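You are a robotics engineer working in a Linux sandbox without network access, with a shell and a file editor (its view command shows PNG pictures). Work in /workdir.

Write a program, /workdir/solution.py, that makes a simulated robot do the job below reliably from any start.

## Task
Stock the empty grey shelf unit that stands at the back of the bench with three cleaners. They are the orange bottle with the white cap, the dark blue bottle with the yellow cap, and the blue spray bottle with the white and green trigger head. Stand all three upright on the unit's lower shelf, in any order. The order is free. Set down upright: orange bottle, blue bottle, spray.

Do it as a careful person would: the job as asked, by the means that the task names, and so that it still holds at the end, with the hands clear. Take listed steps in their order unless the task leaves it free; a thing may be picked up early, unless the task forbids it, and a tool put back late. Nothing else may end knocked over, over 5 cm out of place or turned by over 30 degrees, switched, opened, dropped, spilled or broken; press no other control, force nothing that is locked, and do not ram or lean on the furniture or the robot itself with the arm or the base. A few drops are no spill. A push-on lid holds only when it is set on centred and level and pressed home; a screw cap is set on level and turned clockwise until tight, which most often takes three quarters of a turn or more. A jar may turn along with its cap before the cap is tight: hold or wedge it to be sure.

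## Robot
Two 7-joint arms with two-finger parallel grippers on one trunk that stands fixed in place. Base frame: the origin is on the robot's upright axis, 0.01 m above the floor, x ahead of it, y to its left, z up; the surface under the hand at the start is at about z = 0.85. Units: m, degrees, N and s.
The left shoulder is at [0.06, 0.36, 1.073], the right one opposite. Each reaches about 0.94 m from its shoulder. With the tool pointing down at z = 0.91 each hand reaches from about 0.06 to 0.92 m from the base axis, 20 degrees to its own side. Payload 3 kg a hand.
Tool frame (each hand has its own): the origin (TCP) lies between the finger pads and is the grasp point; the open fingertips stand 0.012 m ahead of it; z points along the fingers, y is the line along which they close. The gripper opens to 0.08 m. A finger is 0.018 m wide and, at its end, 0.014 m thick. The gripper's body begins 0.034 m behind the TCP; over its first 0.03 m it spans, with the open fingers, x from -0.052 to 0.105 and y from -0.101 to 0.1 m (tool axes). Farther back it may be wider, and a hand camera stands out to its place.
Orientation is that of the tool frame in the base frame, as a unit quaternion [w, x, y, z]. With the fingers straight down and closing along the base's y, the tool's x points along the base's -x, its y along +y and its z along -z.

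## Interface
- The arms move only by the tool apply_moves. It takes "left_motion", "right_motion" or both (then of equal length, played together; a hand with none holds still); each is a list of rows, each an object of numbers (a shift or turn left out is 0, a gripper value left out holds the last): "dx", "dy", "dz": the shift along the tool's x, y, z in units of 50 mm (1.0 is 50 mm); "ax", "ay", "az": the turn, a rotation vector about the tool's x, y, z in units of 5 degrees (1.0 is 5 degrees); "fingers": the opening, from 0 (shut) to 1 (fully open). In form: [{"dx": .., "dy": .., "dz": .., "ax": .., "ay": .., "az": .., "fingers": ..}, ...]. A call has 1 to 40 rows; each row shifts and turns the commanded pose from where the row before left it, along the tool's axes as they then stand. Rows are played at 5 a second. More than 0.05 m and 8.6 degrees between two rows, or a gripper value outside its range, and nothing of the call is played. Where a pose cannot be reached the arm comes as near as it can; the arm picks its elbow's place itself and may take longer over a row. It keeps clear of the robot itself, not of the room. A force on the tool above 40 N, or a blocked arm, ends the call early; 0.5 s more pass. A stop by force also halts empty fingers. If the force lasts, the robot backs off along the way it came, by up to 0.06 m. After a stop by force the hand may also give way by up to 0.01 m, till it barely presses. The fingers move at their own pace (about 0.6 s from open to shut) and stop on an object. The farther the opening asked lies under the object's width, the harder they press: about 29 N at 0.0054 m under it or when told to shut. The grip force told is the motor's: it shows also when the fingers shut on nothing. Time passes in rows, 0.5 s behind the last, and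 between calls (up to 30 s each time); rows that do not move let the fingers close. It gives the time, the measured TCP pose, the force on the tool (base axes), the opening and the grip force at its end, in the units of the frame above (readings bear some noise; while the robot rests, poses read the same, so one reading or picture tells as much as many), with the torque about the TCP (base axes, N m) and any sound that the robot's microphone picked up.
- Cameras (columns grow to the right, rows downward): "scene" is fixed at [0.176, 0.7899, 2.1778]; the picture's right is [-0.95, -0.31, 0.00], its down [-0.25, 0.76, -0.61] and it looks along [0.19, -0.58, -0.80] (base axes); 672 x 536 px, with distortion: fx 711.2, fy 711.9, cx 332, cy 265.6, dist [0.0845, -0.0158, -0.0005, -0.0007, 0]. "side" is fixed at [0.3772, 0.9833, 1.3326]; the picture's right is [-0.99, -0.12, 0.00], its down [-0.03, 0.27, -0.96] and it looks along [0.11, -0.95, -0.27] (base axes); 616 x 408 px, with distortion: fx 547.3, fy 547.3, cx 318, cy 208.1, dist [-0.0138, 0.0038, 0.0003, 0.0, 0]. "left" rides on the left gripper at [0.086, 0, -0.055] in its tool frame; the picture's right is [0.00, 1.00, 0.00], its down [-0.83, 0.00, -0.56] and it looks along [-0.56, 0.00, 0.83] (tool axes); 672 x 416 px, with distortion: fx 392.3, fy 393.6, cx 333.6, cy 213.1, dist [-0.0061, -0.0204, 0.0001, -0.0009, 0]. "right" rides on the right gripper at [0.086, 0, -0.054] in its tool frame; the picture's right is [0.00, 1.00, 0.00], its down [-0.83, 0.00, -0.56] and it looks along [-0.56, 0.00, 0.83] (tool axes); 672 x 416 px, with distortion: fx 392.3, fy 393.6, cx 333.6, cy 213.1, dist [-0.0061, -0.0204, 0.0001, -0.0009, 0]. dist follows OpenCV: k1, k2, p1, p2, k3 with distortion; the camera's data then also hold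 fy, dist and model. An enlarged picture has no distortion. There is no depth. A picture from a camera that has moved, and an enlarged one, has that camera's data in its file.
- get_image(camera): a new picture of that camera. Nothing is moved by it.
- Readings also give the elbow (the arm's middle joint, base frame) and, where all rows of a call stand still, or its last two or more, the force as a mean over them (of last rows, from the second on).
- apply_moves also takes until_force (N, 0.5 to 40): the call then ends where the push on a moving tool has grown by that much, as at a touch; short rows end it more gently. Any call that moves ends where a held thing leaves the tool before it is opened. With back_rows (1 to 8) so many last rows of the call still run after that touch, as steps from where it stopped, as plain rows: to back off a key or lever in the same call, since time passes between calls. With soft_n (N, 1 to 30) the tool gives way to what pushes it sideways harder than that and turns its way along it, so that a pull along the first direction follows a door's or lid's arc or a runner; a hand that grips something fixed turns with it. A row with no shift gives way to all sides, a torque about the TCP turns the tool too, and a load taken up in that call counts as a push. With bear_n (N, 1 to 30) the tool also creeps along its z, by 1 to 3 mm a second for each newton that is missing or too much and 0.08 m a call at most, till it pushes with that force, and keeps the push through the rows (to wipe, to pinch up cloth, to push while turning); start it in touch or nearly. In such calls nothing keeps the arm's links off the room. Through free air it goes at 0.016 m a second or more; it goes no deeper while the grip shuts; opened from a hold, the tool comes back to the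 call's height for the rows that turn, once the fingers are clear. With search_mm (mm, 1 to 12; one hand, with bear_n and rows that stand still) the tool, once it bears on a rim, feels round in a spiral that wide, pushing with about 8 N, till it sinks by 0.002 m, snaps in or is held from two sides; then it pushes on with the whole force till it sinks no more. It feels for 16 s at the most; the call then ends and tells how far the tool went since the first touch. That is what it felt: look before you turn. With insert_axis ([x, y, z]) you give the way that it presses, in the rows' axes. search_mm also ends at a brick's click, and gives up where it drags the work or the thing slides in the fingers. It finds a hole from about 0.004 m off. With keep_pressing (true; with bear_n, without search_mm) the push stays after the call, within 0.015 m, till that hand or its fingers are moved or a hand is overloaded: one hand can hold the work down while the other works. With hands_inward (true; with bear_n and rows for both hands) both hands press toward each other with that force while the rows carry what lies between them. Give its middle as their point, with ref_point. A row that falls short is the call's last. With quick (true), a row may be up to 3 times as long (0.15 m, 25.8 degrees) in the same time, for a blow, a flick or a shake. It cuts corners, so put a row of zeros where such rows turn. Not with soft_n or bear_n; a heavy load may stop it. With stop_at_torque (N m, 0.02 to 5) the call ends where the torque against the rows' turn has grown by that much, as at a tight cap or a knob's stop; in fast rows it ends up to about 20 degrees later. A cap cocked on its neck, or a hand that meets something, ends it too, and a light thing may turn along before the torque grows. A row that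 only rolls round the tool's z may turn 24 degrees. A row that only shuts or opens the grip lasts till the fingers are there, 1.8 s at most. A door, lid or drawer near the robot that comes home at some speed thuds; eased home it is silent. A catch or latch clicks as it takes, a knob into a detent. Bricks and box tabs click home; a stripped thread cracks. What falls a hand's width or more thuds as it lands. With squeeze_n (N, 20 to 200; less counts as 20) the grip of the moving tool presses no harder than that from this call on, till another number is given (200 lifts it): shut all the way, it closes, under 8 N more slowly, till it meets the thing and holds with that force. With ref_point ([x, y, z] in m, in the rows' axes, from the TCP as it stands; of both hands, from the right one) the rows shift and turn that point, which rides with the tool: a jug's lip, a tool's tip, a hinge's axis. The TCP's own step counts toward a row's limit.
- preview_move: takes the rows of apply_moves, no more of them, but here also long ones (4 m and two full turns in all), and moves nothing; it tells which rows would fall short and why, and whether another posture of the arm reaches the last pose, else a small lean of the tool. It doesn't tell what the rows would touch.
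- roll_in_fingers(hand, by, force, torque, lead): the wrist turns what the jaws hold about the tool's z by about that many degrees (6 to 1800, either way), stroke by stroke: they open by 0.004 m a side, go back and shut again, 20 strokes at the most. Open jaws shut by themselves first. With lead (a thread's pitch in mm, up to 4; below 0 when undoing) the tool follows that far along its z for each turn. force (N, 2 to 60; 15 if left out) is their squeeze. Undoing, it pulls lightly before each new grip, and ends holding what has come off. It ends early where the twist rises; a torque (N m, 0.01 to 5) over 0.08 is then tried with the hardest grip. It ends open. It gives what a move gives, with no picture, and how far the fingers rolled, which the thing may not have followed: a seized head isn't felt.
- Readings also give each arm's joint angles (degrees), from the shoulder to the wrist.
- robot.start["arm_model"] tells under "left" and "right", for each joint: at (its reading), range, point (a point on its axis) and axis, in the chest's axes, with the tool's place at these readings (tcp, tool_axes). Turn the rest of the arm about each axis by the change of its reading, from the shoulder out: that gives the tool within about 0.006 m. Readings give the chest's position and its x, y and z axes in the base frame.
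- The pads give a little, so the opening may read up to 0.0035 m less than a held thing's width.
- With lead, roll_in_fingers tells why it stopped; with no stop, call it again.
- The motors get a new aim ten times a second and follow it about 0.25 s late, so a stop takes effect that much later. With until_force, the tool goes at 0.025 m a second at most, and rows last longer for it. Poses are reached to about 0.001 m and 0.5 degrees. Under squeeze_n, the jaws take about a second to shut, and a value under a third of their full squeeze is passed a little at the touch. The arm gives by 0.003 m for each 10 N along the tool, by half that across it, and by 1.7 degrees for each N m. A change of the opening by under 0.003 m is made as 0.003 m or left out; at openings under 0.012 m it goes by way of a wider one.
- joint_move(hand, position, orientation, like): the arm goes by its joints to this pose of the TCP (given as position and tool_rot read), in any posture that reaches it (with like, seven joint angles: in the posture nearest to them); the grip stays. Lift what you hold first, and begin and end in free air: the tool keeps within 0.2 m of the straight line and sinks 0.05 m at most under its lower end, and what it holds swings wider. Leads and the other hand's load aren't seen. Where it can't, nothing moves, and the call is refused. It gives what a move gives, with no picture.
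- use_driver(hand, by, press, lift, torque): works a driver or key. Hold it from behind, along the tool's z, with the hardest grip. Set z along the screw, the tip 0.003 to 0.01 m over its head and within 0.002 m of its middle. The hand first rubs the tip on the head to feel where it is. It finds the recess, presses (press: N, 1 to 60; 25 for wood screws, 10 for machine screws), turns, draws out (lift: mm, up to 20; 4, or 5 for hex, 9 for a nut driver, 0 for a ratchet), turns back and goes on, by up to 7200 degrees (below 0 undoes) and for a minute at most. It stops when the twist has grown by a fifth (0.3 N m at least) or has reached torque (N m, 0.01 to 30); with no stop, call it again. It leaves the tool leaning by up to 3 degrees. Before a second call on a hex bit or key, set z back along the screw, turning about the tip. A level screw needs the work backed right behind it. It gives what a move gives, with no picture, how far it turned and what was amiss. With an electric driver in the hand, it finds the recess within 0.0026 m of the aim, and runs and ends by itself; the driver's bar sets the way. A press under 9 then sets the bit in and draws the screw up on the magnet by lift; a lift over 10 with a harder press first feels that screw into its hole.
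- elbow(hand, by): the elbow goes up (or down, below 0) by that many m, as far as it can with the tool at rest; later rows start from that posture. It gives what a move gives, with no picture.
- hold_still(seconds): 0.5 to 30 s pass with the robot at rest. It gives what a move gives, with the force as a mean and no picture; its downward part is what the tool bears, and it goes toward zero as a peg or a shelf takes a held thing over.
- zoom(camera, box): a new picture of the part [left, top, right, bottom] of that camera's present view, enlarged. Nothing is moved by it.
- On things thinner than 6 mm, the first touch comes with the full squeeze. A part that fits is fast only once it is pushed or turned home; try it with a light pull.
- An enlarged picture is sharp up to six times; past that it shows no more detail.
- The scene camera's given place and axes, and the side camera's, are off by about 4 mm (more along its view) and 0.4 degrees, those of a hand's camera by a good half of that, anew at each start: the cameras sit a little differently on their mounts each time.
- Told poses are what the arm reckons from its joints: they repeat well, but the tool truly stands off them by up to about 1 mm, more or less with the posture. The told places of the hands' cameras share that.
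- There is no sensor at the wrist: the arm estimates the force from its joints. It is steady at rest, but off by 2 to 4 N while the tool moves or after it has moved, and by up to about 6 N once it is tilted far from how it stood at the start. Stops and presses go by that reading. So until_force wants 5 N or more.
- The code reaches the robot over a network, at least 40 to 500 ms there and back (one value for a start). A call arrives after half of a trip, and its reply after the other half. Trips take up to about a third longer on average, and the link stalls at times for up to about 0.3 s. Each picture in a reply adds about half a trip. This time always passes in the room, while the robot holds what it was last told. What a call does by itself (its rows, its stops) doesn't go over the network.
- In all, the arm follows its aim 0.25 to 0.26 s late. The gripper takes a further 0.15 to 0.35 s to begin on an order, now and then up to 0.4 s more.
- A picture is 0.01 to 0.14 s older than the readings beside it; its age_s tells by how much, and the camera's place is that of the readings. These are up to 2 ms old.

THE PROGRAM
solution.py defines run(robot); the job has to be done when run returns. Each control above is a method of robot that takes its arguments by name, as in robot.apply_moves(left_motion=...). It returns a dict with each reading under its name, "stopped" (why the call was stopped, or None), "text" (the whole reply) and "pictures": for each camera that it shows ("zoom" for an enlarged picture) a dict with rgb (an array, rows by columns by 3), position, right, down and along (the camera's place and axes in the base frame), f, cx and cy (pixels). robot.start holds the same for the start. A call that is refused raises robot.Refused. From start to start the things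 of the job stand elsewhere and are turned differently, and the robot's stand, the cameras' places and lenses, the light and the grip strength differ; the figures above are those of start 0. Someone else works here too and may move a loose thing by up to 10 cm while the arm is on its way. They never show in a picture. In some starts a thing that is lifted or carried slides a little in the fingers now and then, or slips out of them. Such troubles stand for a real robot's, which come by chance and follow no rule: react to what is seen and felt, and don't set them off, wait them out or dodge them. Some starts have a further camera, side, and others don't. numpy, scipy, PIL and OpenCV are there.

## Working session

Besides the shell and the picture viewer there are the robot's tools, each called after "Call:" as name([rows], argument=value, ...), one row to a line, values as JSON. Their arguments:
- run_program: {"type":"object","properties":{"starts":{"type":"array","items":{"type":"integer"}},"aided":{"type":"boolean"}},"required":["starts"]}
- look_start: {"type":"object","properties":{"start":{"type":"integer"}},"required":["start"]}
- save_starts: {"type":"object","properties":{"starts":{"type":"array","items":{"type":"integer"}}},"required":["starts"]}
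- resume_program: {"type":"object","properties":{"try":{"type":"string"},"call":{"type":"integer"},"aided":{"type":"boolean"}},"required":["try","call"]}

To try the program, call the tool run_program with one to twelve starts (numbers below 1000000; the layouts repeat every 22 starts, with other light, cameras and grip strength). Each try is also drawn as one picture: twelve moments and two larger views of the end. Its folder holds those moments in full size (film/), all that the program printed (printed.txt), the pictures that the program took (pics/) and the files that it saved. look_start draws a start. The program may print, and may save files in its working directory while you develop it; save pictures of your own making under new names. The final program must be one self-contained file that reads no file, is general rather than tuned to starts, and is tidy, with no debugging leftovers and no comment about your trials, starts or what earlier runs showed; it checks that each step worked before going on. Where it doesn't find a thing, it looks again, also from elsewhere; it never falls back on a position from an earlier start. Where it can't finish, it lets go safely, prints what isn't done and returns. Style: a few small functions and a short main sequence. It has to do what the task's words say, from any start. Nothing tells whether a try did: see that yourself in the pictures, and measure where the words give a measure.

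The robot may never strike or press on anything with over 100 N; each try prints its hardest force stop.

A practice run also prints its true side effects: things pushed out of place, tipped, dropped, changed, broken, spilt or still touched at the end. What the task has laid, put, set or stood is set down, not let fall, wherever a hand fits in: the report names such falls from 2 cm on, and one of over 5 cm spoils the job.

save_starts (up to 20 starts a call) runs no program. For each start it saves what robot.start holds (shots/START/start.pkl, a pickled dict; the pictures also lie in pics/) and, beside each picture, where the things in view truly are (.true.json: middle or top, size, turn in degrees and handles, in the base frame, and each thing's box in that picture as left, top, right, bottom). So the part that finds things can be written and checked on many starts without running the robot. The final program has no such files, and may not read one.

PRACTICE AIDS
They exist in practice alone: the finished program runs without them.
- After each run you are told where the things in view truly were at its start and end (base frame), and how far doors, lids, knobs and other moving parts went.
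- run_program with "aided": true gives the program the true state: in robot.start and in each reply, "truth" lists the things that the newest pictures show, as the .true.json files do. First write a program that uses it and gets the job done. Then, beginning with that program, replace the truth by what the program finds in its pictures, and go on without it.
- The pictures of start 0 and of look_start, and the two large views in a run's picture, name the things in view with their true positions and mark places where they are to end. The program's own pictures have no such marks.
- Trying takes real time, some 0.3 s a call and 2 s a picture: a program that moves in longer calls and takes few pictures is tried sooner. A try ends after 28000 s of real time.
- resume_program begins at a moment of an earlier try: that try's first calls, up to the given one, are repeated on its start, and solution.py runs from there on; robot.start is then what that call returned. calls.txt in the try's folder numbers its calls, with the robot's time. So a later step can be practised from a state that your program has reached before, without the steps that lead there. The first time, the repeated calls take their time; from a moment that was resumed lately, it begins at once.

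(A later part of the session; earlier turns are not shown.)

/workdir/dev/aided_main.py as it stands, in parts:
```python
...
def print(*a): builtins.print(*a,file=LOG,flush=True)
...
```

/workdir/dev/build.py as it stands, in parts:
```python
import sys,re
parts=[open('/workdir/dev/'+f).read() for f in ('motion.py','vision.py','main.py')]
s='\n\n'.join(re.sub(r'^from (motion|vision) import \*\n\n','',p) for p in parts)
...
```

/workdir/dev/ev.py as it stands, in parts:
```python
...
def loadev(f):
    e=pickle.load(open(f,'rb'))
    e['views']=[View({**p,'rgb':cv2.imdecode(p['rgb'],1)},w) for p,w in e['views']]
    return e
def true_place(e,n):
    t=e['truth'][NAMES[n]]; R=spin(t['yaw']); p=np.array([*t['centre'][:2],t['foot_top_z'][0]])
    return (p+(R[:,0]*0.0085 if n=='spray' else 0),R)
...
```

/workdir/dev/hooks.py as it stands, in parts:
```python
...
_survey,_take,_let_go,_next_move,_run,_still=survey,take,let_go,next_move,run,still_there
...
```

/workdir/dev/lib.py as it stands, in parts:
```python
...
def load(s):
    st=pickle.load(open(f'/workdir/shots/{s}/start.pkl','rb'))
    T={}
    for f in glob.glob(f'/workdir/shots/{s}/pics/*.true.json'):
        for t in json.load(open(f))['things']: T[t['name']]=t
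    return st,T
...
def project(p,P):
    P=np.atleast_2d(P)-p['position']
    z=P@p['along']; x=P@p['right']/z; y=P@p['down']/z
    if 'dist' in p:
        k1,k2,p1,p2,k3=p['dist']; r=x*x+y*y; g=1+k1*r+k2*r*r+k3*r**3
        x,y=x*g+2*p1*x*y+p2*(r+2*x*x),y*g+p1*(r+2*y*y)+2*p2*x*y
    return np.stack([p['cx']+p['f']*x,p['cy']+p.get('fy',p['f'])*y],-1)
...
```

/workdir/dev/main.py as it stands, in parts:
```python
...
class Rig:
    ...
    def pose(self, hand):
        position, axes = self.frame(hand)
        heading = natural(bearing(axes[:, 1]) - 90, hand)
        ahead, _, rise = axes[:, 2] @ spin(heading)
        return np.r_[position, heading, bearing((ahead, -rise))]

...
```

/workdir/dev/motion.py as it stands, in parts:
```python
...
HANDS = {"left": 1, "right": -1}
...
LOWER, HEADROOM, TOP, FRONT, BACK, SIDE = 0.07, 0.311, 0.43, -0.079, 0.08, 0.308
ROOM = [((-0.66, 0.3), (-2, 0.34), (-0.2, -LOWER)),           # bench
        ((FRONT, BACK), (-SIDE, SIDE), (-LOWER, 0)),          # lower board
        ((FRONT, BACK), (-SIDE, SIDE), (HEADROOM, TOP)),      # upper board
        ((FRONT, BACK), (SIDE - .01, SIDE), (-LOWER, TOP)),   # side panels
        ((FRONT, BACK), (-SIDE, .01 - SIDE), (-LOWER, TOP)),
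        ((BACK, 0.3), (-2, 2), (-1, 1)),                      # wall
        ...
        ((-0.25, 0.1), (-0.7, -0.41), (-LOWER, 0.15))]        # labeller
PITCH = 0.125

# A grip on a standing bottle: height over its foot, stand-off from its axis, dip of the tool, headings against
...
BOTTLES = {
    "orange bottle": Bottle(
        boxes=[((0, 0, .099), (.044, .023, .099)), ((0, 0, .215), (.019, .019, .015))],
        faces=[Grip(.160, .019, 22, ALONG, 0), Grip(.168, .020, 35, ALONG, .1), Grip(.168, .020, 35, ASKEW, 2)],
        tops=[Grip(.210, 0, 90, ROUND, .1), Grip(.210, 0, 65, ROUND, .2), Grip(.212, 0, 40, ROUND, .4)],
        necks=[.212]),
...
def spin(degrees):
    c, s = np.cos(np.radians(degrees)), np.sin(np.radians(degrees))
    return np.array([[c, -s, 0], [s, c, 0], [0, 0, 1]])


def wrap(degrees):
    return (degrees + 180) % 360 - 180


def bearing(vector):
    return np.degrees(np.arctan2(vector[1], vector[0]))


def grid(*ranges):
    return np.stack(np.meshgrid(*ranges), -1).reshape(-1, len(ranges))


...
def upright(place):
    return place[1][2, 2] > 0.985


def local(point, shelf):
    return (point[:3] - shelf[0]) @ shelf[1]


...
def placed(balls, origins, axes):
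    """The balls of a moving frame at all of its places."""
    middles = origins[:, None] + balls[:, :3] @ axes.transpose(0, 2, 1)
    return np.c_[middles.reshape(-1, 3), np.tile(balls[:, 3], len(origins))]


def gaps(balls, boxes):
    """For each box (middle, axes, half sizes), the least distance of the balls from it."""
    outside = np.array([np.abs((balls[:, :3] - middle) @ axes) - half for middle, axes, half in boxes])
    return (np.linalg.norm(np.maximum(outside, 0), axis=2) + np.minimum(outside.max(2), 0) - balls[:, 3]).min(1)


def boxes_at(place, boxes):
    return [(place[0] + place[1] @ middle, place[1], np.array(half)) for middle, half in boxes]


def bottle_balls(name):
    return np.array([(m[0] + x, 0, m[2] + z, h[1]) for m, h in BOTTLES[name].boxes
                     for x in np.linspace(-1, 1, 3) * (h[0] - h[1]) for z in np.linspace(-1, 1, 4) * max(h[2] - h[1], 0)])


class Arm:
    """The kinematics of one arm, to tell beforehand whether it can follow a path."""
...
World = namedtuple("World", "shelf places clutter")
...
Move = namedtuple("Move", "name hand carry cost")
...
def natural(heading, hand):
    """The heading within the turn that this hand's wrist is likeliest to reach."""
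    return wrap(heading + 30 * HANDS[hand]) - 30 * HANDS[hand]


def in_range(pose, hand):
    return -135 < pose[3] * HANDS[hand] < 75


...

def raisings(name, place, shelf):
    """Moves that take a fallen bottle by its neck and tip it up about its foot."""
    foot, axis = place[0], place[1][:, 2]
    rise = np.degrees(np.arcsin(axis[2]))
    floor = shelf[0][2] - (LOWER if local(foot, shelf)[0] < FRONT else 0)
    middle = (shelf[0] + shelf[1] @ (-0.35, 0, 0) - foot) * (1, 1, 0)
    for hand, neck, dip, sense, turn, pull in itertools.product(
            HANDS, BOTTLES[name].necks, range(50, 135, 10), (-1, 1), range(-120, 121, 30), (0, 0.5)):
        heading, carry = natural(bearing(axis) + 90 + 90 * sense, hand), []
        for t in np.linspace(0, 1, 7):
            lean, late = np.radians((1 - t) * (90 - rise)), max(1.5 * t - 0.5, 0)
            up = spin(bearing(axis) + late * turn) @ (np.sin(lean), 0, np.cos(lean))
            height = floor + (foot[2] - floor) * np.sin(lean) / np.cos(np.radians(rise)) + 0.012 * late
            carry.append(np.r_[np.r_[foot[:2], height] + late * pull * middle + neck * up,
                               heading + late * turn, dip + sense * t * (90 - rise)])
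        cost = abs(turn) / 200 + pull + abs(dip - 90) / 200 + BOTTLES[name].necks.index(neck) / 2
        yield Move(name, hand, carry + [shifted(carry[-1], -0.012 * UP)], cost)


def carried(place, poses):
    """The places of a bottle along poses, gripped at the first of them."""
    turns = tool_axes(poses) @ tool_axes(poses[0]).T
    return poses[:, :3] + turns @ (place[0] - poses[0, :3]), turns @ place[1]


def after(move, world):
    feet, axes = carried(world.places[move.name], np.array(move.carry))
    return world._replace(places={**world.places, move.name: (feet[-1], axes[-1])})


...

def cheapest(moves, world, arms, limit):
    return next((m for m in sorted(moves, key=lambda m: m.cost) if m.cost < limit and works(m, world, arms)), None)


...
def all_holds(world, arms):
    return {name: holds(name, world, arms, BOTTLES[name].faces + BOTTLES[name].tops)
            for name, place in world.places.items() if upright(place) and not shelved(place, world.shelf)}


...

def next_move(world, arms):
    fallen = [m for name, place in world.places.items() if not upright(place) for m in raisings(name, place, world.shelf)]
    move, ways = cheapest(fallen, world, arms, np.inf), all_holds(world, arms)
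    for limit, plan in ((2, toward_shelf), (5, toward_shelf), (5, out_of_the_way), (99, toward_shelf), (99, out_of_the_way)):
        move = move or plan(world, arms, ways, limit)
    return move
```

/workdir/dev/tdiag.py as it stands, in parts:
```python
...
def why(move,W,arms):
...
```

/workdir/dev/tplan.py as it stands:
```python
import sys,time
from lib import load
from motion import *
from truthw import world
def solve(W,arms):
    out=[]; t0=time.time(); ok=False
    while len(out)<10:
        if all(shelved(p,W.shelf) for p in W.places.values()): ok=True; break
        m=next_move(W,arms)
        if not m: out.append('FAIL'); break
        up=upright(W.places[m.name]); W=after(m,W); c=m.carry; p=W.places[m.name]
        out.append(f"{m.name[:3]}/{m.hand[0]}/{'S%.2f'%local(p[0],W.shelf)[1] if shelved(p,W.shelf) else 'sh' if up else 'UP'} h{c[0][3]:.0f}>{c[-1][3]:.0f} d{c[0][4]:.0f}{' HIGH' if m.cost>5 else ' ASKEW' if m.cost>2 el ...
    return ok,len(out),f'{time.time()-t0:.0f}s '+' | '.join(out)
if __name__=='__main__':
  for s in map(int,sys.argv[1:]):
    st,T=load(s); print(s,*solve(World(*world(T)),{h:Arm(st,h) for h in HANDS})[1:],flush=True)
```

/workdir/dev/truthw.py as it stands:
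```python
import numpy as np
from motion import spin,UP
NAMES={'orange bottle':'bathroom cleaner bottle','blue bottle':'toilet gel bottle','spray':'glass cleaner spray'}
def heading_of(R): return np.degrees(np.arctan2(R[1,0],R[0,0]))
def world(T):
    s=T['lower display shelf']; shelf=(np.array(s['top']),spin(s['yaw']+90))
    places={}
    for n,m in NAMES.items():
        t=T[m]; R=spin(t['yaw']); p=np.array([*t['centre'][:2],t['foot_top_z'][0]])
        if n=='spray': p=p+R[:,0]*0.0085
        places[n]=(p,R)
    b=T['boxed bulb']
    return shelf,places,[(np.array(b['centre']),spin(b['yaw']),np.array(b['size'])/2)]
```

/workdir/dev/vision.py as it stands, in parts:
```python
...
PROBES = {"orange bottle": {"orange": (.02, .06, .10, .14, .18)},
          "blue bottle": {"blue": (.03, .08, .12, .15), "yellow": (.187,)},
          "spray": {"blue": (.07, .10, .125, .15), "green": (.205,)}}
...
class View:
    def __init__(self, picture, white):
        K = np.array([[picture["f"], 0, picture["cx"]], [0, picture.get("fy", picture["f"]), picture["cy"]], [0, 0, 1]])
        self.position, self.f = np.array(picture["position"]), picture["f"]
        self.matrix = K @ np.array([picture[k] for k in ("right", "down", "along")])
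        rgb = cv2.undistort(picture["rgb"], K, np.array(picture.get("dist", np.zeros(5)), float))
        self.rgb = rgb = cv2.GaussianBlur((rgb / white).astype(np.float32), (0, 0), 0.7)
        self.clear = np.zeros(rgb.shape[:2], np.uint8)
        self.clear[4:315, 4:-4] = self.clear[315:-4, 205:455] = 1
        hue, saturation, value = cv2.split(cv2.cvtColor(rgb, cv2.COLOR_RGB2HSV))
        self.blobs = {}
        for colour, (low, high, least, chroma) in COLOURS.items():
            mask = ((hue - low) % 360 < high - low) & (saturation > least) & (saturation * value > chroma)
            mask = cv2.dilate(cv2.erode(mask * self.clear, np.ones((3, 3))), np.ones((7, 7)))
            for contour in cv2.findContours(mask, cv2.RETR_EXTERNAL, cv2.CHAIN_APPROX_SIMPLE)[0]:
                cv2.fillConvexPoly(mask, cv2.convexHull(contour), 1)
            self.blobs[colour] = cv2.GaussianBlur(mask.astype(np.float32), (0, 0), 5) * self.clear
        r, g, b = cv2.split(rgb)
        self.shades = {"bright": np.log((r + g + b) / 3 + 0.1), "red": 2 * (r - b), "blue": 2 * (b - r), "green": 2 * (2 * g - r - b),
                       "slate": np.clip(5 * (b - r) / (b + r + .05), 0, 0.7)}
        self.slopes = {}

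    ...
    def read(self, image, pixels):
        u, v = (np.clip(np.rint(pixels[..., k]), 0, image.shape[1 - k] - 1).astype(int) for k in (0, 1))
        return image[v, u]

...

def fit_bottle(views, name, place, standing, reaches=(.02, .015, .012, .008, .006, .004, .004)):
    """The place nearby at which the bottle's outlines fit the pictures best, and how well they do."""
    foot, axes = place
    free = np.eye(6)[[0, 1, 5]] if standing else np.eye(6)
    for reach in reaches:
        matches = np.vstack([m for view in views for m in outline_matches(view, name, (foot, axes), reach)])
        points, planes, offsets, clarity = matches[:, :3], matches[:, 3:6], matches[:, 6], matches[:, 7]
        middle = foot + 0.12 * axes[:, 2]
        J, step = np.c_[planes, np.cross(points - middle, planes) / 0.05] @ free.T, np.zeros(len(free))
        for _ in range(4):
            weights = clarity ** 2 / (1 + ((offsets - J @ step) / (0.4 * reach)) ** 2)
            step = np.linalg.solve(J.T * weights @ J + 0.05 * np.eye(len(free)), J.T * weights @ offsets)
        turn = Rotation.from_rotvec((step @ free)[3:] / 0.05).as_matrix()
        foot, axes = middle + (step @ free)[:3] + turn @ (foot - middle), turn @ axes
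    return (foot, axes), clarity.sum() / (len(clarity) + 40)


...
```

```bash
cd /workdir/dev; export OMP_NUM_THREADS=1
python - <<'E'
s=open('motion.py').read()
a=s.index("def raisings"); b=s.index("def carried")
s=s[:a]+'''def by_the_neck(name, world, stages):
    """Moves that lead a fallen bottle by its neck through stages (place of its foot's lower edge, turn, rise)."""
    toward = bearing(world.places[name][1][:, 2])
    for hand, neck, sense, lean in itertools.product(HANDS, BOTTLES[name].necks, (-1, 1), range(-40, 41, 10)):
        carry = []
        for edge, turn, rise in stages:
            ahead, up, _ = spin(rise) @ (neck, 0.021, 0)
            carry.append(np.r_[edge + spin(toward + turn) @ (ahead, 0, up), natural(toward + 90 + 90 * sense, hand) + turn,
                               90 + lean + sense * rise])
        if all(in_range(pose, hand) for pose in carry):
            yield Move(name, hand, carry + carry[-1:], max(abs(pose[4] - 90) for pose in carry) / 200 - 10 * neck + 3)


def lying(name, world):
    foot, axis = world.places[name][0], world.places[name][1][:, 2]
    floor = world.shelf[0][2] - (LOWER if local(foot, world.shelf)[0] < FRONT else 0)
    return np.r_[foot[:2] + 0.021 * axis[2] * axis[:2] / np.hypot(*axis[:2]), floor], 0, np.degrees(np.arcsin(axis[2]))


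def raising(name, world, arms):
    """A move that tips a fallen bottle up about the edge of its foot."""
    edge, _, rise = lying(name, world)
    if gaps(np.r_[local(edge, world.shelf), 0][None], [CLEAR_BENCH]) < 0:
        return cheapest(by_the_neck(name, world, [(edge, 0, r) for r in np.linspace(rise, 87, 7)]), world, arms)


def dragging(name, world, arms):
    """A move that drags a fallen bottle to where it can be raised."""
    edge, _, rise = lying(name, world)
    goals = [(world.shelf[0] + world.shelf[1] @ (x, y, -LOWER), turn)
             for x, y, turn in grid(np.arange(-.54, -.2, .08), np.arange(-.3, .25, .1), (-90, -45, 0, 45, 90))]
    for goal, turn in sorted(goals, key=lambda g: np.linalg.norm(g[0] - edge) + abs(g[1]) / 300)[:60]:
        stages = [(edge, 0, rise), (edge, 0, rise + 5), (np.r_[goal[:2], edge[2]], turn, rise + 5), (goal, turn, 1)]
        move = cheapest(by_the_neck(name, world, stages), world, arms)
        if move and raising(name, after(move, world), arms):
            return move


'''+s[b:]
s=s.replace("def cheapest(moves, world, arms, limit):","def cheapest(moves, world, arms, limit=99):")
s=s.replace("PITCH = 0.125","PITCH = 0.125\nCLEAR_BENCH = np.array([-.37, -.15, -LOWER]), np.eye(3), np.array([.25, .45, .01])")
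a=s.index("def next_move")
s=s[:a]+'''def next_move(world, arms):
    move, ways = None, all_holds(world, arms)
    for plan, name in itertools.product((raising, dragging), world.places):
        move = move or (not upright(world.places[name]) and plan(name, world, arms))
    for limit, plan in ((2, toward_shelf), (5, toward_shelf), (5, out_of_the_way), (99, toward_shelf), (99, out_of_the_way)):
        move = move or plan(world, arms, ways, limit)
    return move
'''
open('motion.py','w').write(s)
s=open('tplan.py').read()
s=s.replace("'sh' if up else 'UP'","'sh' if up else 'UP' if upright(p) else 'DRAG'").replace("d{c[0][4]:.0f}","d{c[0][4]:.0f}{'' if up else '>%.0f'%c[-1][4]}")
open('tplan.py','w').write(s)
E
cat > tfall.py <<'E'
import sys
from tplan import *
def fallen(seed):
    rng=np.random.default_rng(seed); st,T=load(seed%22); W=World(*world(T))
    n=list(W.places)[rng.choice([0,1,2,2])]
    while True:
        p=W.places[n]
        if rng.random()<0.6: p=(W.shelf[0]+W.shelf[1]@(rng.choice([-.2,-.2,-.27]),rng.uniform(-.14,.14),-LOWER),spin(rng.choice([-1,1])*rng.uniform(30,65)))
        toward=bearing(p[1][:,1])+rng.choice([0,180])+rng.normal(0,25); foot=p[0]+spin(toward)@(0.025,0,0.023)
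        others=[b for o,a in W.places.items() if o!=n for b in boxes_at(a,BOTTLES[o].boxes)]+W.clutter+boxes_at(W.shelf,[(np.mean(s,1),np.ptp(s,axis=1)/2) for s in ROOM[2:]])
        board=boxes_at(W.shelf,[(np.mean(s,1),np.ptp(s,axis=1)/2) for s in ROOM[1:2]])
        for rise in range(0,50):
            z=spin(toward)@(np.cos(np.radians(rise)),0,np.sin(np.radians(rise))); x=spin(toward)[:,1]; A=np.c_[x,np.cross(z,x),z]
            B=placed(bottle_balls(n),foot[None],A[None])
            if gaps(B,board).min()>0: break
        x,y,_=local(foot+0.15*z,W.shelf)
        if x>-0.64 and y<0.32 and gaps(B,others).min()>0.0: break
    return st,W._replace(places={**W.places,n:(foot,A)}),n,toward,rise
if __name__=='__main__':
  for seed in range(*map(int,sys.argv[1:])):
    st,W,n,toward,rise=fallen(seed); arms={h:Arm(st,h) for h in HANDS}; t0=time.time(); res=[]
    for W1 in (W,W._replace(places={n:W.places[n]})):
        m=raising(n,W1,arms); k='UP'
        if not m: m=dragging(n,W1,arms); k='DRAG'
        res.append(f"{k} {m.hand} h{m.carry[0][3]:.0f}>{m.carry[-1][3]:.0f} d{m.carry[0][4]:.0f}>{m.carry[-1][4]:.0f}" if m else 'NONE')
        if m: break
    print(seed,n[:3],local(W.places[n][0],W.shelf)[:2].round(2),round(wrap(toward)),rise,*res,f'{time.time()-t0:.0f}s',flush=True)
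E
(timeout 500 python tfall.py 0 60 2 > o1.txt &  timeout 500 python tfall.py 1 60 2 > o2.txt; wait); cat o1.txt o2.txt | sort -k2,2 -k1,1n
```

```text
1 blu [-0.51  0.06] -15 0 DRAG right h-15>-60 d90>89 4s
6 blu [-0.22 -0.02] 151 0 NONE DRAG left h-29>-29 d90>91 6s
9 blu [-0.6  -0.25] 26 0 DRAG right h26>71 d90>89 3s
21 blu [-0.47 -0.34] 50 0 NONE DRAG left h-130>-85 d100>101 7s
24 blu [-0.22  0.01] -145 0 NONE DRAG left h35>35 d90>91 6s
36 blu [-0.22  0.12] 147 0 DRAG left h-33>-78 d100>101 2s
51 blu [-0.25 -0.07] 5 22 NONE DRAG right h5>50 d68>89 6s
54 blu [-0.18 -0.13] -25 37 NONE DRAG left h-25>-70 d53>89 7s
56 blu [-0.25  0.13] -4 22 NONE DRAG left h-4>-4 d68>89 7s
11 ora [-0.21  0.05] 112 0 NONE DRAG left h-68>-68 d90>91 3s
14 ora [-0.28  0.03] -111 0 NONE UP left h-111>-111 d100>13 4s
23 ora [-0.22  0.11] 148 0 DRAG left h-32>-77 d90>91 2s
27 ora [-0.29 -0.1 ] 148 0 DRAG left h-32>-32 d90>91 1s
30 ora [-0.18 -0.1 ] 26 35 NONE DRAG right h26>71 d55>89 4s
34 ora [-0.52  0.12] -78 0 DRAG right h102>102 d70>71 1s
35 ora [-0.22  0.1 ] -123 0 DRAG left h-123>-123 d80>79 0s
37 ora [-0.54  0.11] -88 0 UP left h-88>-88 d90>3 0s
38 ora [-0.22  0.04] -131 0 NONE DRAG right h49>49 d90>91 3s
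42 ora [-0.29  0.09] -156 0 DRAG left h24>24 d90>91 1s
47 ora [-0.5   0.12] 121 0 NONE NONE 12s
48 ora [-0.22 -0.  ] -168 0 DRAG left h12>12 d90>91 1s
49 ora [-0.51  0.17] 15 0 DRAG left h15>60 d90>89 1s
57 ora [-0.29  0.11] 143 0 DRAG left h-37>-82 d90>91 1s
0 spr [-0.18 -0.11] 41 34 DRAG right h41>86 d66>99 3s
2 spr [-0.25 -0.05] 29 18 DRAG right h29>74 d72>89 4s
3 spr [-0.19  0.06] -62 17 NONE NONE 6s
4 spr [-0.29  0.15] 141 0 NONE DRAG left h-39>-84 d90>91 3s
5 spr [-0.14 -0.  ] 44 49 NONE NONE 7s
7 spr [-0.32 -0.08] 176 0 NONE DRAG left h-4>-4 d90>91 6s
8 spr [-0.22 -0.17] 61 18 DRAG right h61>61 d72>89 0s
10 spr [-0.29  0.11] 141 0 NONE DRAG left h-39>-84 d90>91 3s
12 spr [-0.27  0.06] 26 18 NONE DRAG left h26>71 d82>99 6s
13 spr [-0.28 -0.16] 146 0 DRAG left h-34>-34 d90>91 1s
15 spr [-0.44 -0.24] -58 0 DRAG right h-58>-58 d90>89 0s
16 spr [-0.22 -0.09] 132 0 DRAG right h132>87 d80>79 2s
17 spr [-0.29  0.03] 128 0 NONE DRAG left h-52>-97 d90>91 5s
18 spr [-0.25  0.02] 3 24 DRAG left h3>48 d76>99 2s
19 spr [-0.18  0.08] 48 32 DRAG left h-132>-87 d112>81 2s
20 spr [-0.18  0.04] -41 29 DRAG left h-41>-86 d61>89 2s
22 spr [-0.22 -0.12] -176 0 DRAG left h4>4 d90>91 3s
25 spr [-0.22 -0.06] 143 0 NONE DRAG left h-37>-37 d90>91 5s
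26 spr [-0.22 -0.13] -159 0 NONE DRAG left h21>21 d90>91 4s
28 spr [-0.37 -0.24] 62 0 UP right h62>62 d100>13 0s
29 spr [-0.21  0.03] 119 0 NONE DRAG left h-61>-61 d90>91 6s
31 spr [-0.25  0.06] 43 18 NONE NONE 7s
32 spr [-0.18 -0.04] -10 37 NONE DRAG left h-10>-55 d63>99 5s
33 spr [-0.37  0.04] -121 0 NONE UP left h-121>-121 d100>13 6s
39 spr [-0.19 -0.08] 48 26 NONE DRAG right h48>93 d74>99 8s
40 spr [-0.3   0.07] -49 0 NONE DRAG left h-49>-49 d80>79 5s
41 spr [-0.29 -0.07] 95 0 DRAG right h95>95 d90>89 3s
43 spr [-0.22  0.11] -139 0 DRAG right h41>86 d80>81 1s
44 spr [-0.21 -0.05] -111 0 DRAG right h69>69 d90>91 0s
45 spr [-0.18  0.06] -36 36 NONE DRAG left h-36>-81 d54>89 6s
46 spr [-0.29 -0.06] 172 0 DRAG right h-8>-8 d90>91 2s
50 spr [-0.38 -0.24] 85 0 UP right h85>85 d100>13 0s
52 spr [-0.22  0.02] 156 0 DRAG right h-24>66 d90>91 3s
53 spr [-0.23  0.07] 79 0 UP left h-101>-101 d90>177 0s
55 spr [-0.29 -0.06] -132 0 DRAG left h-132>-87 d90>89 4s
58 spr [-0.49 -0.06] -14 0 NONE DRAG right h-14>-59 d90>89 9s
59 spr [-0.43 -0.21] 26 0 DRAG right h26>71 d90>89 1s
```

```bash
cd /workdir/dev; export OMP_NUM_THREADS=1
cat > t6.py <<'E'
from tdiag import *
from tfall import fallen
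for seed in map(int,sys.argv[1:]):
    st,W,n,toward,rise=fallen(seed); arms={h:Arm(st,h) for h in HANDS}; W=W._replace(places={n:W.places[n]})
    edge,_,rise=lying(n,W); R=collections.defaultdict(list)
    for m in by_the_neck(n,W,[(edge,0,r) for r in np.linspace(rise,87,7)]):
        R[m.hand,round(m.carry[0][3]),round(m.carry[-1][2]-edge[2],2)].append(f'{m.carry[0][4]:.0f}:{why(m,W,arms)}')
    print(seed,n,edge.round(2),round(wrap(toward)))
    for k,v in R.items(): print('  ',k[0],k[1],k[2],*v)
E
python t6.py 1 49 42 27 35 22 46 44 59
```

```text
1 blue bottle [0.42 0.01 0.86] -15
   left -15 0.18 50:own 60:palm 70:palm 80:j7@5 90:j7@5 100:reach@2 110:reach@2 120:reach@1 130:body2 3
   left -15 0.15 50:own 60:palm 70:palm 80:j7@4 90:j7@5 100:j7@5 110:palm 120:palm 130:palm
   right -15 0.18 50:own 60:palm 70:palm 80:j7@4 90:j7@5 100:j7@5 110:reach@2 120:reach@1 130:body2 3
   right -15 0.15 50:own 60:palm 70:palm 80:j7@4 90:j7@4 100:j7@5 110:palm 120:palm 130:palm
49 orange bottle [0.44 0.24 0.87] 15
   left 15 0.21 50:own 60:palm 70:palm 80:j7@4 90:j7@5 100:j7@5 110:j7@6 120:reach@1 130:body2 -9
   right 15 0.21 50:own 60:palm 70:palm 80:reach@2 90:reach@1 100:reach@1 110:reach@1 120:reach@1 130:body2 -9
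42 orange bottle [0.59 0.09 0.86] -156
   left 24 0.21 50:body2 -66 60:body2 -97 70:body2 -96 80:body2 -102 90:body2 -104 100:body2 -95 110:palm 120:palm 130:palm
   right 24 0.21 50:body2 -66 60:body2 -97 70:body2 -96 80:body2 -102 90:body2 -96 100:body2 -82 110:palm 120:palm 130:palm
27 orange bottle [ 0.62 -0.04  0.87] 148
   left -32 0.21 50:body2 -54 60:body2 -86 70:body2 -96 80:body2 -102 90:body2 -96 100:body2 -83 110:palm 120:palm 130:palm
   right -32 0.21 50:body2 -54 60:body2 -86 70:body2 -96 80:body2 -102 90:body2 -101 100:body2 -91 110:palm 120:palm 130:palm
35 orange bottle [0.68 0.09 0.86] -123
   left -123 0.21 50:own 60:own 70:own 80:own 90:own 100:own 110:own 120:own 130:body2 -60
   left 57 0.21 50:body2 -60 60:own 70:own 80:own 90:own 100:own 110:own 120:own 130:own
   right 57 0.21 50:body2 -60 60:own 70:own 80:own 90:own 100:own 110:own 120:own 130:own
22 spray [ 0.66 -0.09  0.85] -176
   left 4 0.16 50:own 60:own 70:own 80:own 90:own 100:own 110:own 120:own 130:own
   left 4 0.15 50:own 60:own 70:own 80:own 90:own 100:own 110:own 120:own 130:own
   right 4 0.16 50:own 60:own 70:own 80:own 90:own 100:own 110:own 120:own 130:own
   right 4 0.15 50:own 60:own 70:own 80:own 90:own 100:own 110:own 120:own 130:own
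46 spray [ 0.61 -0.07  0.86] 172
   left -8 0.16 50:palm 60:palm 70:palm 80:body2 -102 90:body2 -97 100:palm 110:palm 120:palm 130:palm
   left -8 0.15 50:palm 60:palm 70:palm 80:body2 -102 90:body2 -97 100:palm 110:palm 120:palm 130:palm
   right -8 0.16 50:palm 60:palm 70:palm 80:body2 -102 90:body2 -101 100:palm 110:palm 120:palm 130:palm
   right -8 0.15 50:palm 60:palm 70:palm 80:body2 -102 90:body2 -101 100:palm 110:palm 120:palm 130:palm
44 spray [ 0.68 -0.02  0.85] -111
   left -111 0.16 50:own 60:palm 70:palm 80:body3 -7 90:body3 -9 100:body3 -3 110:palm 120:palm 130:palm
   left 69 0.16 50:palm 60:palm 70:palm 80:body3 -3 90:body3 -9 100:palm 110:palm 120:palm 130:palm
   left -111 0.15 50:own 60:palm 70:palm 80:body3 -8 90:body3 -10 100:palm 110:palm 120:palm 130:palm
   left 69 0.15 50:palm 60:palm 70:palm 80:body3 -4 90:body3 -10 100:palm 110:palm 120:palm 130:palm
   right 69 0.16 50:palm 60:palm 70:palm 80:body3 -3 90:body3 -9 100:palm 110:palm 120:palm 130:palm
   right 69 0.15 50:palm 60:palm 70:palm 80:body3 -4 90:body3 -10 100:palm 110:palm 120:palm 130:palm
59 spray [ 0.49 -0.23  0.86] 26
   left 26 0.16 50:own 60:palm 70:palm 80:body8 11 90:body8 9 100:body8 9 110:palm 120:palm 130:palm
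   left 26 0.15 50:own 60:palm 70:palm 80:reach@2 90:reach@2 100:palm 110:palm 120:palm 130:palm
   right 26 0.16 50:own 60:palm 70:palm 80:body8 11 90:body8 9 100:body8 9 110:palm 120:palm 130:palm
   right 26 0.15 50:own 60:palm 70:palm 80:j6@4 90:j6@4 100:palm 110:palm 120:palm 130:palm
```

```bash
cd /workdir/dev; export OMP_NUM_THREADS=1
cat > tclose.py <<'E'
from ev import *
rng=np.random.default_rng(0); A=[];B=[]
for f in sorted(glob.glob('../runs/01[2-4]*/ev*_close.pkl')):
    e=loadev(f); v=e['views']; n=e['name']; p=e['place']
    def stats(p):
        q,c=fit_bottle(v,n,p,upright(p)); col,hs=list(PROBES[n].items())[0]
        px=v[0].project(p[0]+np.outer(np.linspace(.02,hs[-1],12),p[1][:,2])); sh=v[0].read(v[0].clear,px).sum()
        c0=fit_bottle(v,n,p,upright(p),(.008,.006,.004))[1]
        return np.linalg.norm(q[0]-p[0])*1000,c,c0,v[0].read(v[0].blobs[col],px).sum()/max(sh,1),sh
    s=stats(p); A.append(s)
    if s[0]>10 or s[2]<0.15: print(f[8:],n,np.round(s,2))
    for k in range(6):
        d=rng.uniform(.03,.1); B.append((*stats((p[0]+spin(rng.uniform(0,360))@(d,0,0),p[1])),d))
A,B=np.array(A),np.array(B); np.set_printoptions(precision=2,suppress=True)
print(len(A)); print(np.percentile(A,[0,2,10,50,90,98,100],axis=0).T); print(np.percentile(B,[0,2,10,50,90,98,100],axis=0).T)
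E
python tclose.py
```

```text
012_start0/ev06_close.pkl blue bottle [17.08  0.28  0.29  1.    5.  ]
012_start4/ev02_close.pkl spray [11.14  0.25  0.27  1.   12.  ]
013_start2/ev02_close.pkl orange bottle [21.85  0.32  0.31  1.    9.  ]
013_start3/ev04_close.pkl orange bottle [11.84  0.32  0.32  0.98 10.  ]
013_start3/ev06_close.pkl spray [15.75  0.23  0.28  0.99  4.  ]
013_start3/ev08_close.pkl spray [15.62  0.22  0.27  1.    4.  ]
013_start7/ev12_close.pkl blue bottle [12.76  0.26  0.26  1.   12.  ]
013_start8/ev16_close.pkl blue bottle [15.5   0.29  0.29  1.   12.  ]
014_start10/ev04_close.pkl orange bottle [13.72  0.41  0.4   1.   11.  ]
014_start12/ev04_close.pkl blue bottle [14.05  0.3   0.29  1.   12.  ]
014_start15/ev04_close.pkl blue bottle [10.53  0.29  0.29  1.   12.  ]
87
[[ 0.64  0.78  1.25  3.94 11.42 16.12 21.85]
 [ 0.16  0.21  0.23  0.29  0.38  0.41  0.45]
 [ 0.16  0.2   0.24  0.29  0.38  0.4   0.45]
 [ 0.    0.36  0.97  1.    1.    1.    1.  ]
 [ 4.    4.    5.   12.   12.   12.   12.  ]]
[[ 0.13  0.62  3.01 14.88 38.35 58.96 98.  ]
 [ 0.    0.01  0.02  0.07  0.27  0.36  0.42]
 [ 0.    0.    0.01  0.04  0.13  0.22  0.38]
 [ 0.    0.    0.    0.    0.98  1.    1.  ]
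 [ 0.    0.    3.   10.   12.   12.   12.  ]
 [ 0.03  0.03  0.04  0.07  0.09  0.1   0.1 ]]
```

```bash
cd /workdir/dev; export OMP_NUM_THREADS=1
cat > tclose.py <<'E'
from ev import *
rng=np.random.default_rng(0); A=[];B=[]
R=[(.005,),(.008,),(.005,.004),(.008,.004),(.006,.003),(.008,.004,.002)]
for f in sorted(glob.glob('../runs/01[2-4]*/ev*_close.pkl')):
    e=loadev(f); v=e['views']; n=e['name']; p=e['place']
    stats=lambda p:[fit_bottle(v,n,p,upright(p),r)[1] for r in R]
    A.append(stats(p))
    for k in range(12):
        d=rng.uniform(.025,.1); B.append((*stats((p[0]+spin(rng.uniform(0,360))@(d,0,0),p[1])),d))
A,B=np.array(A),np.array(B); np.set_printoptions(precision=3,suppress=True)
for k,r in enumerate(R):
    th=A[:,k].min(); print(r,np.percentile(A[:,k],[0,2,10,50]),'missed at min',(B[:,k]>th).mean().round(3),'at .85min',(B[:,k]>.85*th).mean().round(3),np.sort(B[B[:,k]>.85*th,-1])[-5:])
E
python tclose.py
```

```text
(0.005,) [0.134 0.193 0.229 0.283] missed at min 0.053 at .85min 0.076 [0.095 0.096 0.098 0.098 0.099]
(0.008,) [0.15  0.224 0.245 0.302] missed at min 0.076 at .85min 0.099 [0.095 0.096 0.098 0.098 0.099]
(0.005, 0.004) [0.159 0.204 0.231 0.286] missed at min 0.053 at .85min 0.068 [0.09  0.095 0.096 0.098 0.099]
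(0.008, 0.004) [0.159 0.207 0.237 0.295] missed at min 0.077 at .85min 0.09 [0.094 0.095 0.096 0.098 0.099]
(0.006, 0.003) [0.153 0.198 0.218 0.278] missed at min 0.055 at .85min 0.074 [0.09  0.095 0.096 0.098 0.099]
(0.008, 0.004, 0.002) [0.146 0.165 0.208 0.271] missed at min 0.076 at .85min 0.095 [0.095 0.095 0.096 0.098 0.099]
```

```bash
cd /workdir/dev; export OMP_NUM_THREADS=1
cat > tyaw.py <<'E'
from ev import *
import vision,collections
def fill(v,shade,colour,p):
    pass
R=collections.defaultdict(list)
for d in sorted(glob.glob('../runs/01[2-4]*')):
  fs=sorted(glob.glob(d+'/ev*_survey.pkl'))
  for f in sorted(set(fs[:1]+fs[2:3]+fs[-1:])):
    e=loadev(f); V=e['views']
    for var in ('base','min','hull'):
        if var=='min':
            for v in V:
                v.slopes={}
                for sh in ('red','blue'): v.shades[sh+'0']=v.shades[sh]; v.shades[sh]=np.clip(v.shades[sh],0.05,0.8)
        if var=='hull':
            for v in V:
                v.slopes={}
                for sh,col in (('red','orange'),('blue','blue')):
                    core=cv2.erode((v.blobs[col]>0.5).astype(np.uint8),np.ones((7,7)))>0
                    s0=v.shades[sh+'0']; v.shades[sh]=np.where(core,np.maximum(s0,0.8),s0)
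        for n,p in e['world'][1].items():
            if not upright(p): continue
            q,c=fit_bottle(V,n,p,True); t=true_place(e,n)
            R[n,var].append((np.linalg.norm((q[0]-t[0])[:2])*1000,abs((bearing(q[1][:,0])-bearing(t[1][:,0])+90)%180-90),c))
np.set_printoptions(precision=2,suppress=True)
for k in sorted(R): a=np.array(R[k]); print(k,len(a),'pos',np.percentile(a[:,0],[50,90,100]),'yaw',np.percentile(a[:,1],[50,90,100]),'c',np.percentile(a[:,2],[0,50]))
E
python tyaw.py
```

```text
('blue bottle', 'base') 52 pos [2.86 5.45 6.24] yaw [ 2.3   4.43 12.64] c [0.41 0.48]
('blue bottle', 'hull') 52 pos [3.02 5.48 6.94] yaw [ 3.64  8.33 16.95] c [0.41 0.53]
('blue bottle', 'min') 52 pos [2.99 5.27 6.49] yaw [ 2.11  4.45 13.42] c [0.36 0.45]
('orange bottle', 'base') 52 pos [2.63 5.28 6.87] yaw [ 2.17  9.56 14.34] c [0.43 0.51]
('orange bottle', 'hull') 52 pos [2.74 5.23 7.7 ] yaw [ 3.95 10.1  14.11] c [0.46 0.57]
('orange bottle', 'min') 52 pos [2.48 5.48 6.2 ] yaw [ 1.57  6.77 12.56] c [0.41 0.48]
('spray', 'base') 51 pos [3.39 4.84 6.85] yaw [1.07 2.93 5.32] c [0.35 0.43]
('spray', 'hull') 51 pos [3.74 4.87 6.97] yaw [0.94 2.64 4.77] c [0.37 0.47]
('spray', 'min') 51 pos [3.43 4.8  6.33] yaw [1.17 2.63 5.31] c [0.34 0.42]
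```

```bash
cd /workdir/dev; export OMP_NUM_THREADS=1
python - <<'E'
s=open('vision.py').read()
s=s.replace('''"red": 2 * (r - b), "blue": 2 * (b - r), "green": 2 * (2 * g - r - b),
                       "slate"''','''"red": np.clip(2 * (r - b), .05, .8), "blue": np.clip(2 * (b - r), .05, .8),
                       "green": 2 * (2 * g - r - b), "slate"''')
open('vision.py','w').write(s)
E
cat > tyaw.py <<'E'
from ev import *
import vision,collections
src=open('vision.py').read(); M={}
for k,subs in {'base':[],'z':[('[[0, 1, 5]]','[[0, 1, 2, 5]]')],'z.9':[('[[0, 1, 5]]','[[0, 1, 2, 5]]'),('** 0.8','** 0.9')],'z.7':[('[[0, 1, 5]]','[[0, 1, 2, 5]]'),('** 0.8','** 0.7')],
               'zwide':[('[[0, 1, 5]]','[[0, 1, 2, 5]]'),('(.02, .015, .012, .008, .006, .004, .004)','(.02, .015, .012, .008, .008, .008, .008)')],'6':[('[[0, 1, 5]]','')]}.items():
    s=src
    for a,b in subs: assert a in s; s=s.replace(a,b)
    M[k]={}; exec(s,M[k])
R=collections.defaultdict(list)
for d in sorted(glob.glob('../runs/01[2-4]*')):
  fs=sorted(glob.glob(d+'/ev*_survey.pkl'))
  for f in sorted(set(fs[:1]+fs[2:3]+fs[-1:])):
    e=loadev(f); V=e['views']
    for var in M:
        for n,p in e['world'][1].items():
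            if not upright(p): continue
            q,c=M[var]['fit_bottle'](V,n,p,True); t=true_place(e,n); mid=q[0]+q[1][:,2]*.14
            R[n,var].append((np.linalg.norm((mid-t[0])[:2])*1000,abs((bearing(q[1][:,0])-bearing(t[1][:,0])+90)%180-90),c,abs(q[0][2]-t[0][2])*1000))
np.set_printoptions(precision=1,suppress=True)
for k in sorted(R): a=np.array(R[k]); print(k,'pos',np.percentile(a[:,0],[50,90,100]),'yaw',np.percentile(a[:,1],[50,90,100]),'z',np.percentile(a[:,3],[50,100]),'c',np.percentile(a[:,2],[0,50])*100)
E
python tyaw.py
```

```text
('blue bottle', '6') pos [3.  6.  6.6] yaw [ 1.8  4.5 14.5] z [2.7 9.1] c [36.4 45.5]
('blue bottle', 'base') pos [3.  5.3 6.5] yaw [ 2.1  4.4 13.4] z [1.7 4.5] c [36.3 45. ]
('blue bottle', 'z') pos [2.9 5.8 6.4] yaw [ 1.9  5.2 13.8] z [3.  8.9] c [36.7 45.5]
('blue bottle', 'z.7') pos [3.1 6.  6.5] yaw [ 2.3  6.6 15.9] z [3.  8.7] c [36.  45.3]
('blue bottle', 'z.9') pos [2.8 5.7 6.9] yaw [ 1.9  5.  12.2] z [2.8 9. ] c [36.7 45.3]
('blue bottle', 'zwide') pos [2.9 5.8 6.3] yaw [ 1.7  5.1 13.7] z [2.8 9. ] c [38.2 47. ]
('orange bottle', '6') pos [2.8 5.5 7.9] yaw [ 1.5  6.1 11.8] z [1.5 7.4] c [41.4 47.8]
('orange bottle', 'base') pos [2.5 5.5 6.2] yaw [ 1.6  6.8 12.6] z [1.7 4.5] c [41.  47.5]
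('orange bottle', 'z') pos [2.5 5.6 7.1] yaw [ 1.4  5.4 11.8] z [1.3 7.6] c [41.3 47.8]
('orange bottle', 'z.7') pos [2.5 5.7 8. ] yaw [ 1.7  7.5 14.3] z [1.6 8.1] c [40.7 47.2]
('orange bottle', 'z.9') pos [2.9 5.1 6.5] yaw [ 1.7  4.8 10.6] z [1.5 7.8] c [41.4 47.6]
('orange bottle', 'zwide') pos [2.5 5.5 7.2] yaw [ 1.4  5.5 11.7] z [1.3 7.6] c [43.2 49.4]
('spray', '6') pos [3.8 5.5 6.6] yaw [1.7 2.6 3.2] z [2.6 9.2] c [35.4 43.5]
('spray', 'base') pos [3.4 4.8 6.3] yaw [1.2 2.6 5.3] z [1.9 4.5] c [34.4 42.4]
('spray', 'z') pos [3.5 5.4 6.5] yaw [1.2 3.  5.3] z [2.7 9.3] c [35.6 43.2]
('spray', 'z.7') pos [3.6 5.6 6.5] yaw [1.1 2.4 3.9] z [2.5 9.2] c [35.3 43.3]
('spray', 'z.9') pos [3.7 5.2 6.9] yaw [1.5 5.1 7.2] z [2.5 9.2] c [35.8 43.2]
('spray', 'zwide') pos [3.5 5.5 6.5] yaw [1.3 3.1 5.5] z [2.6 9.3] c [38.  45.2]
```

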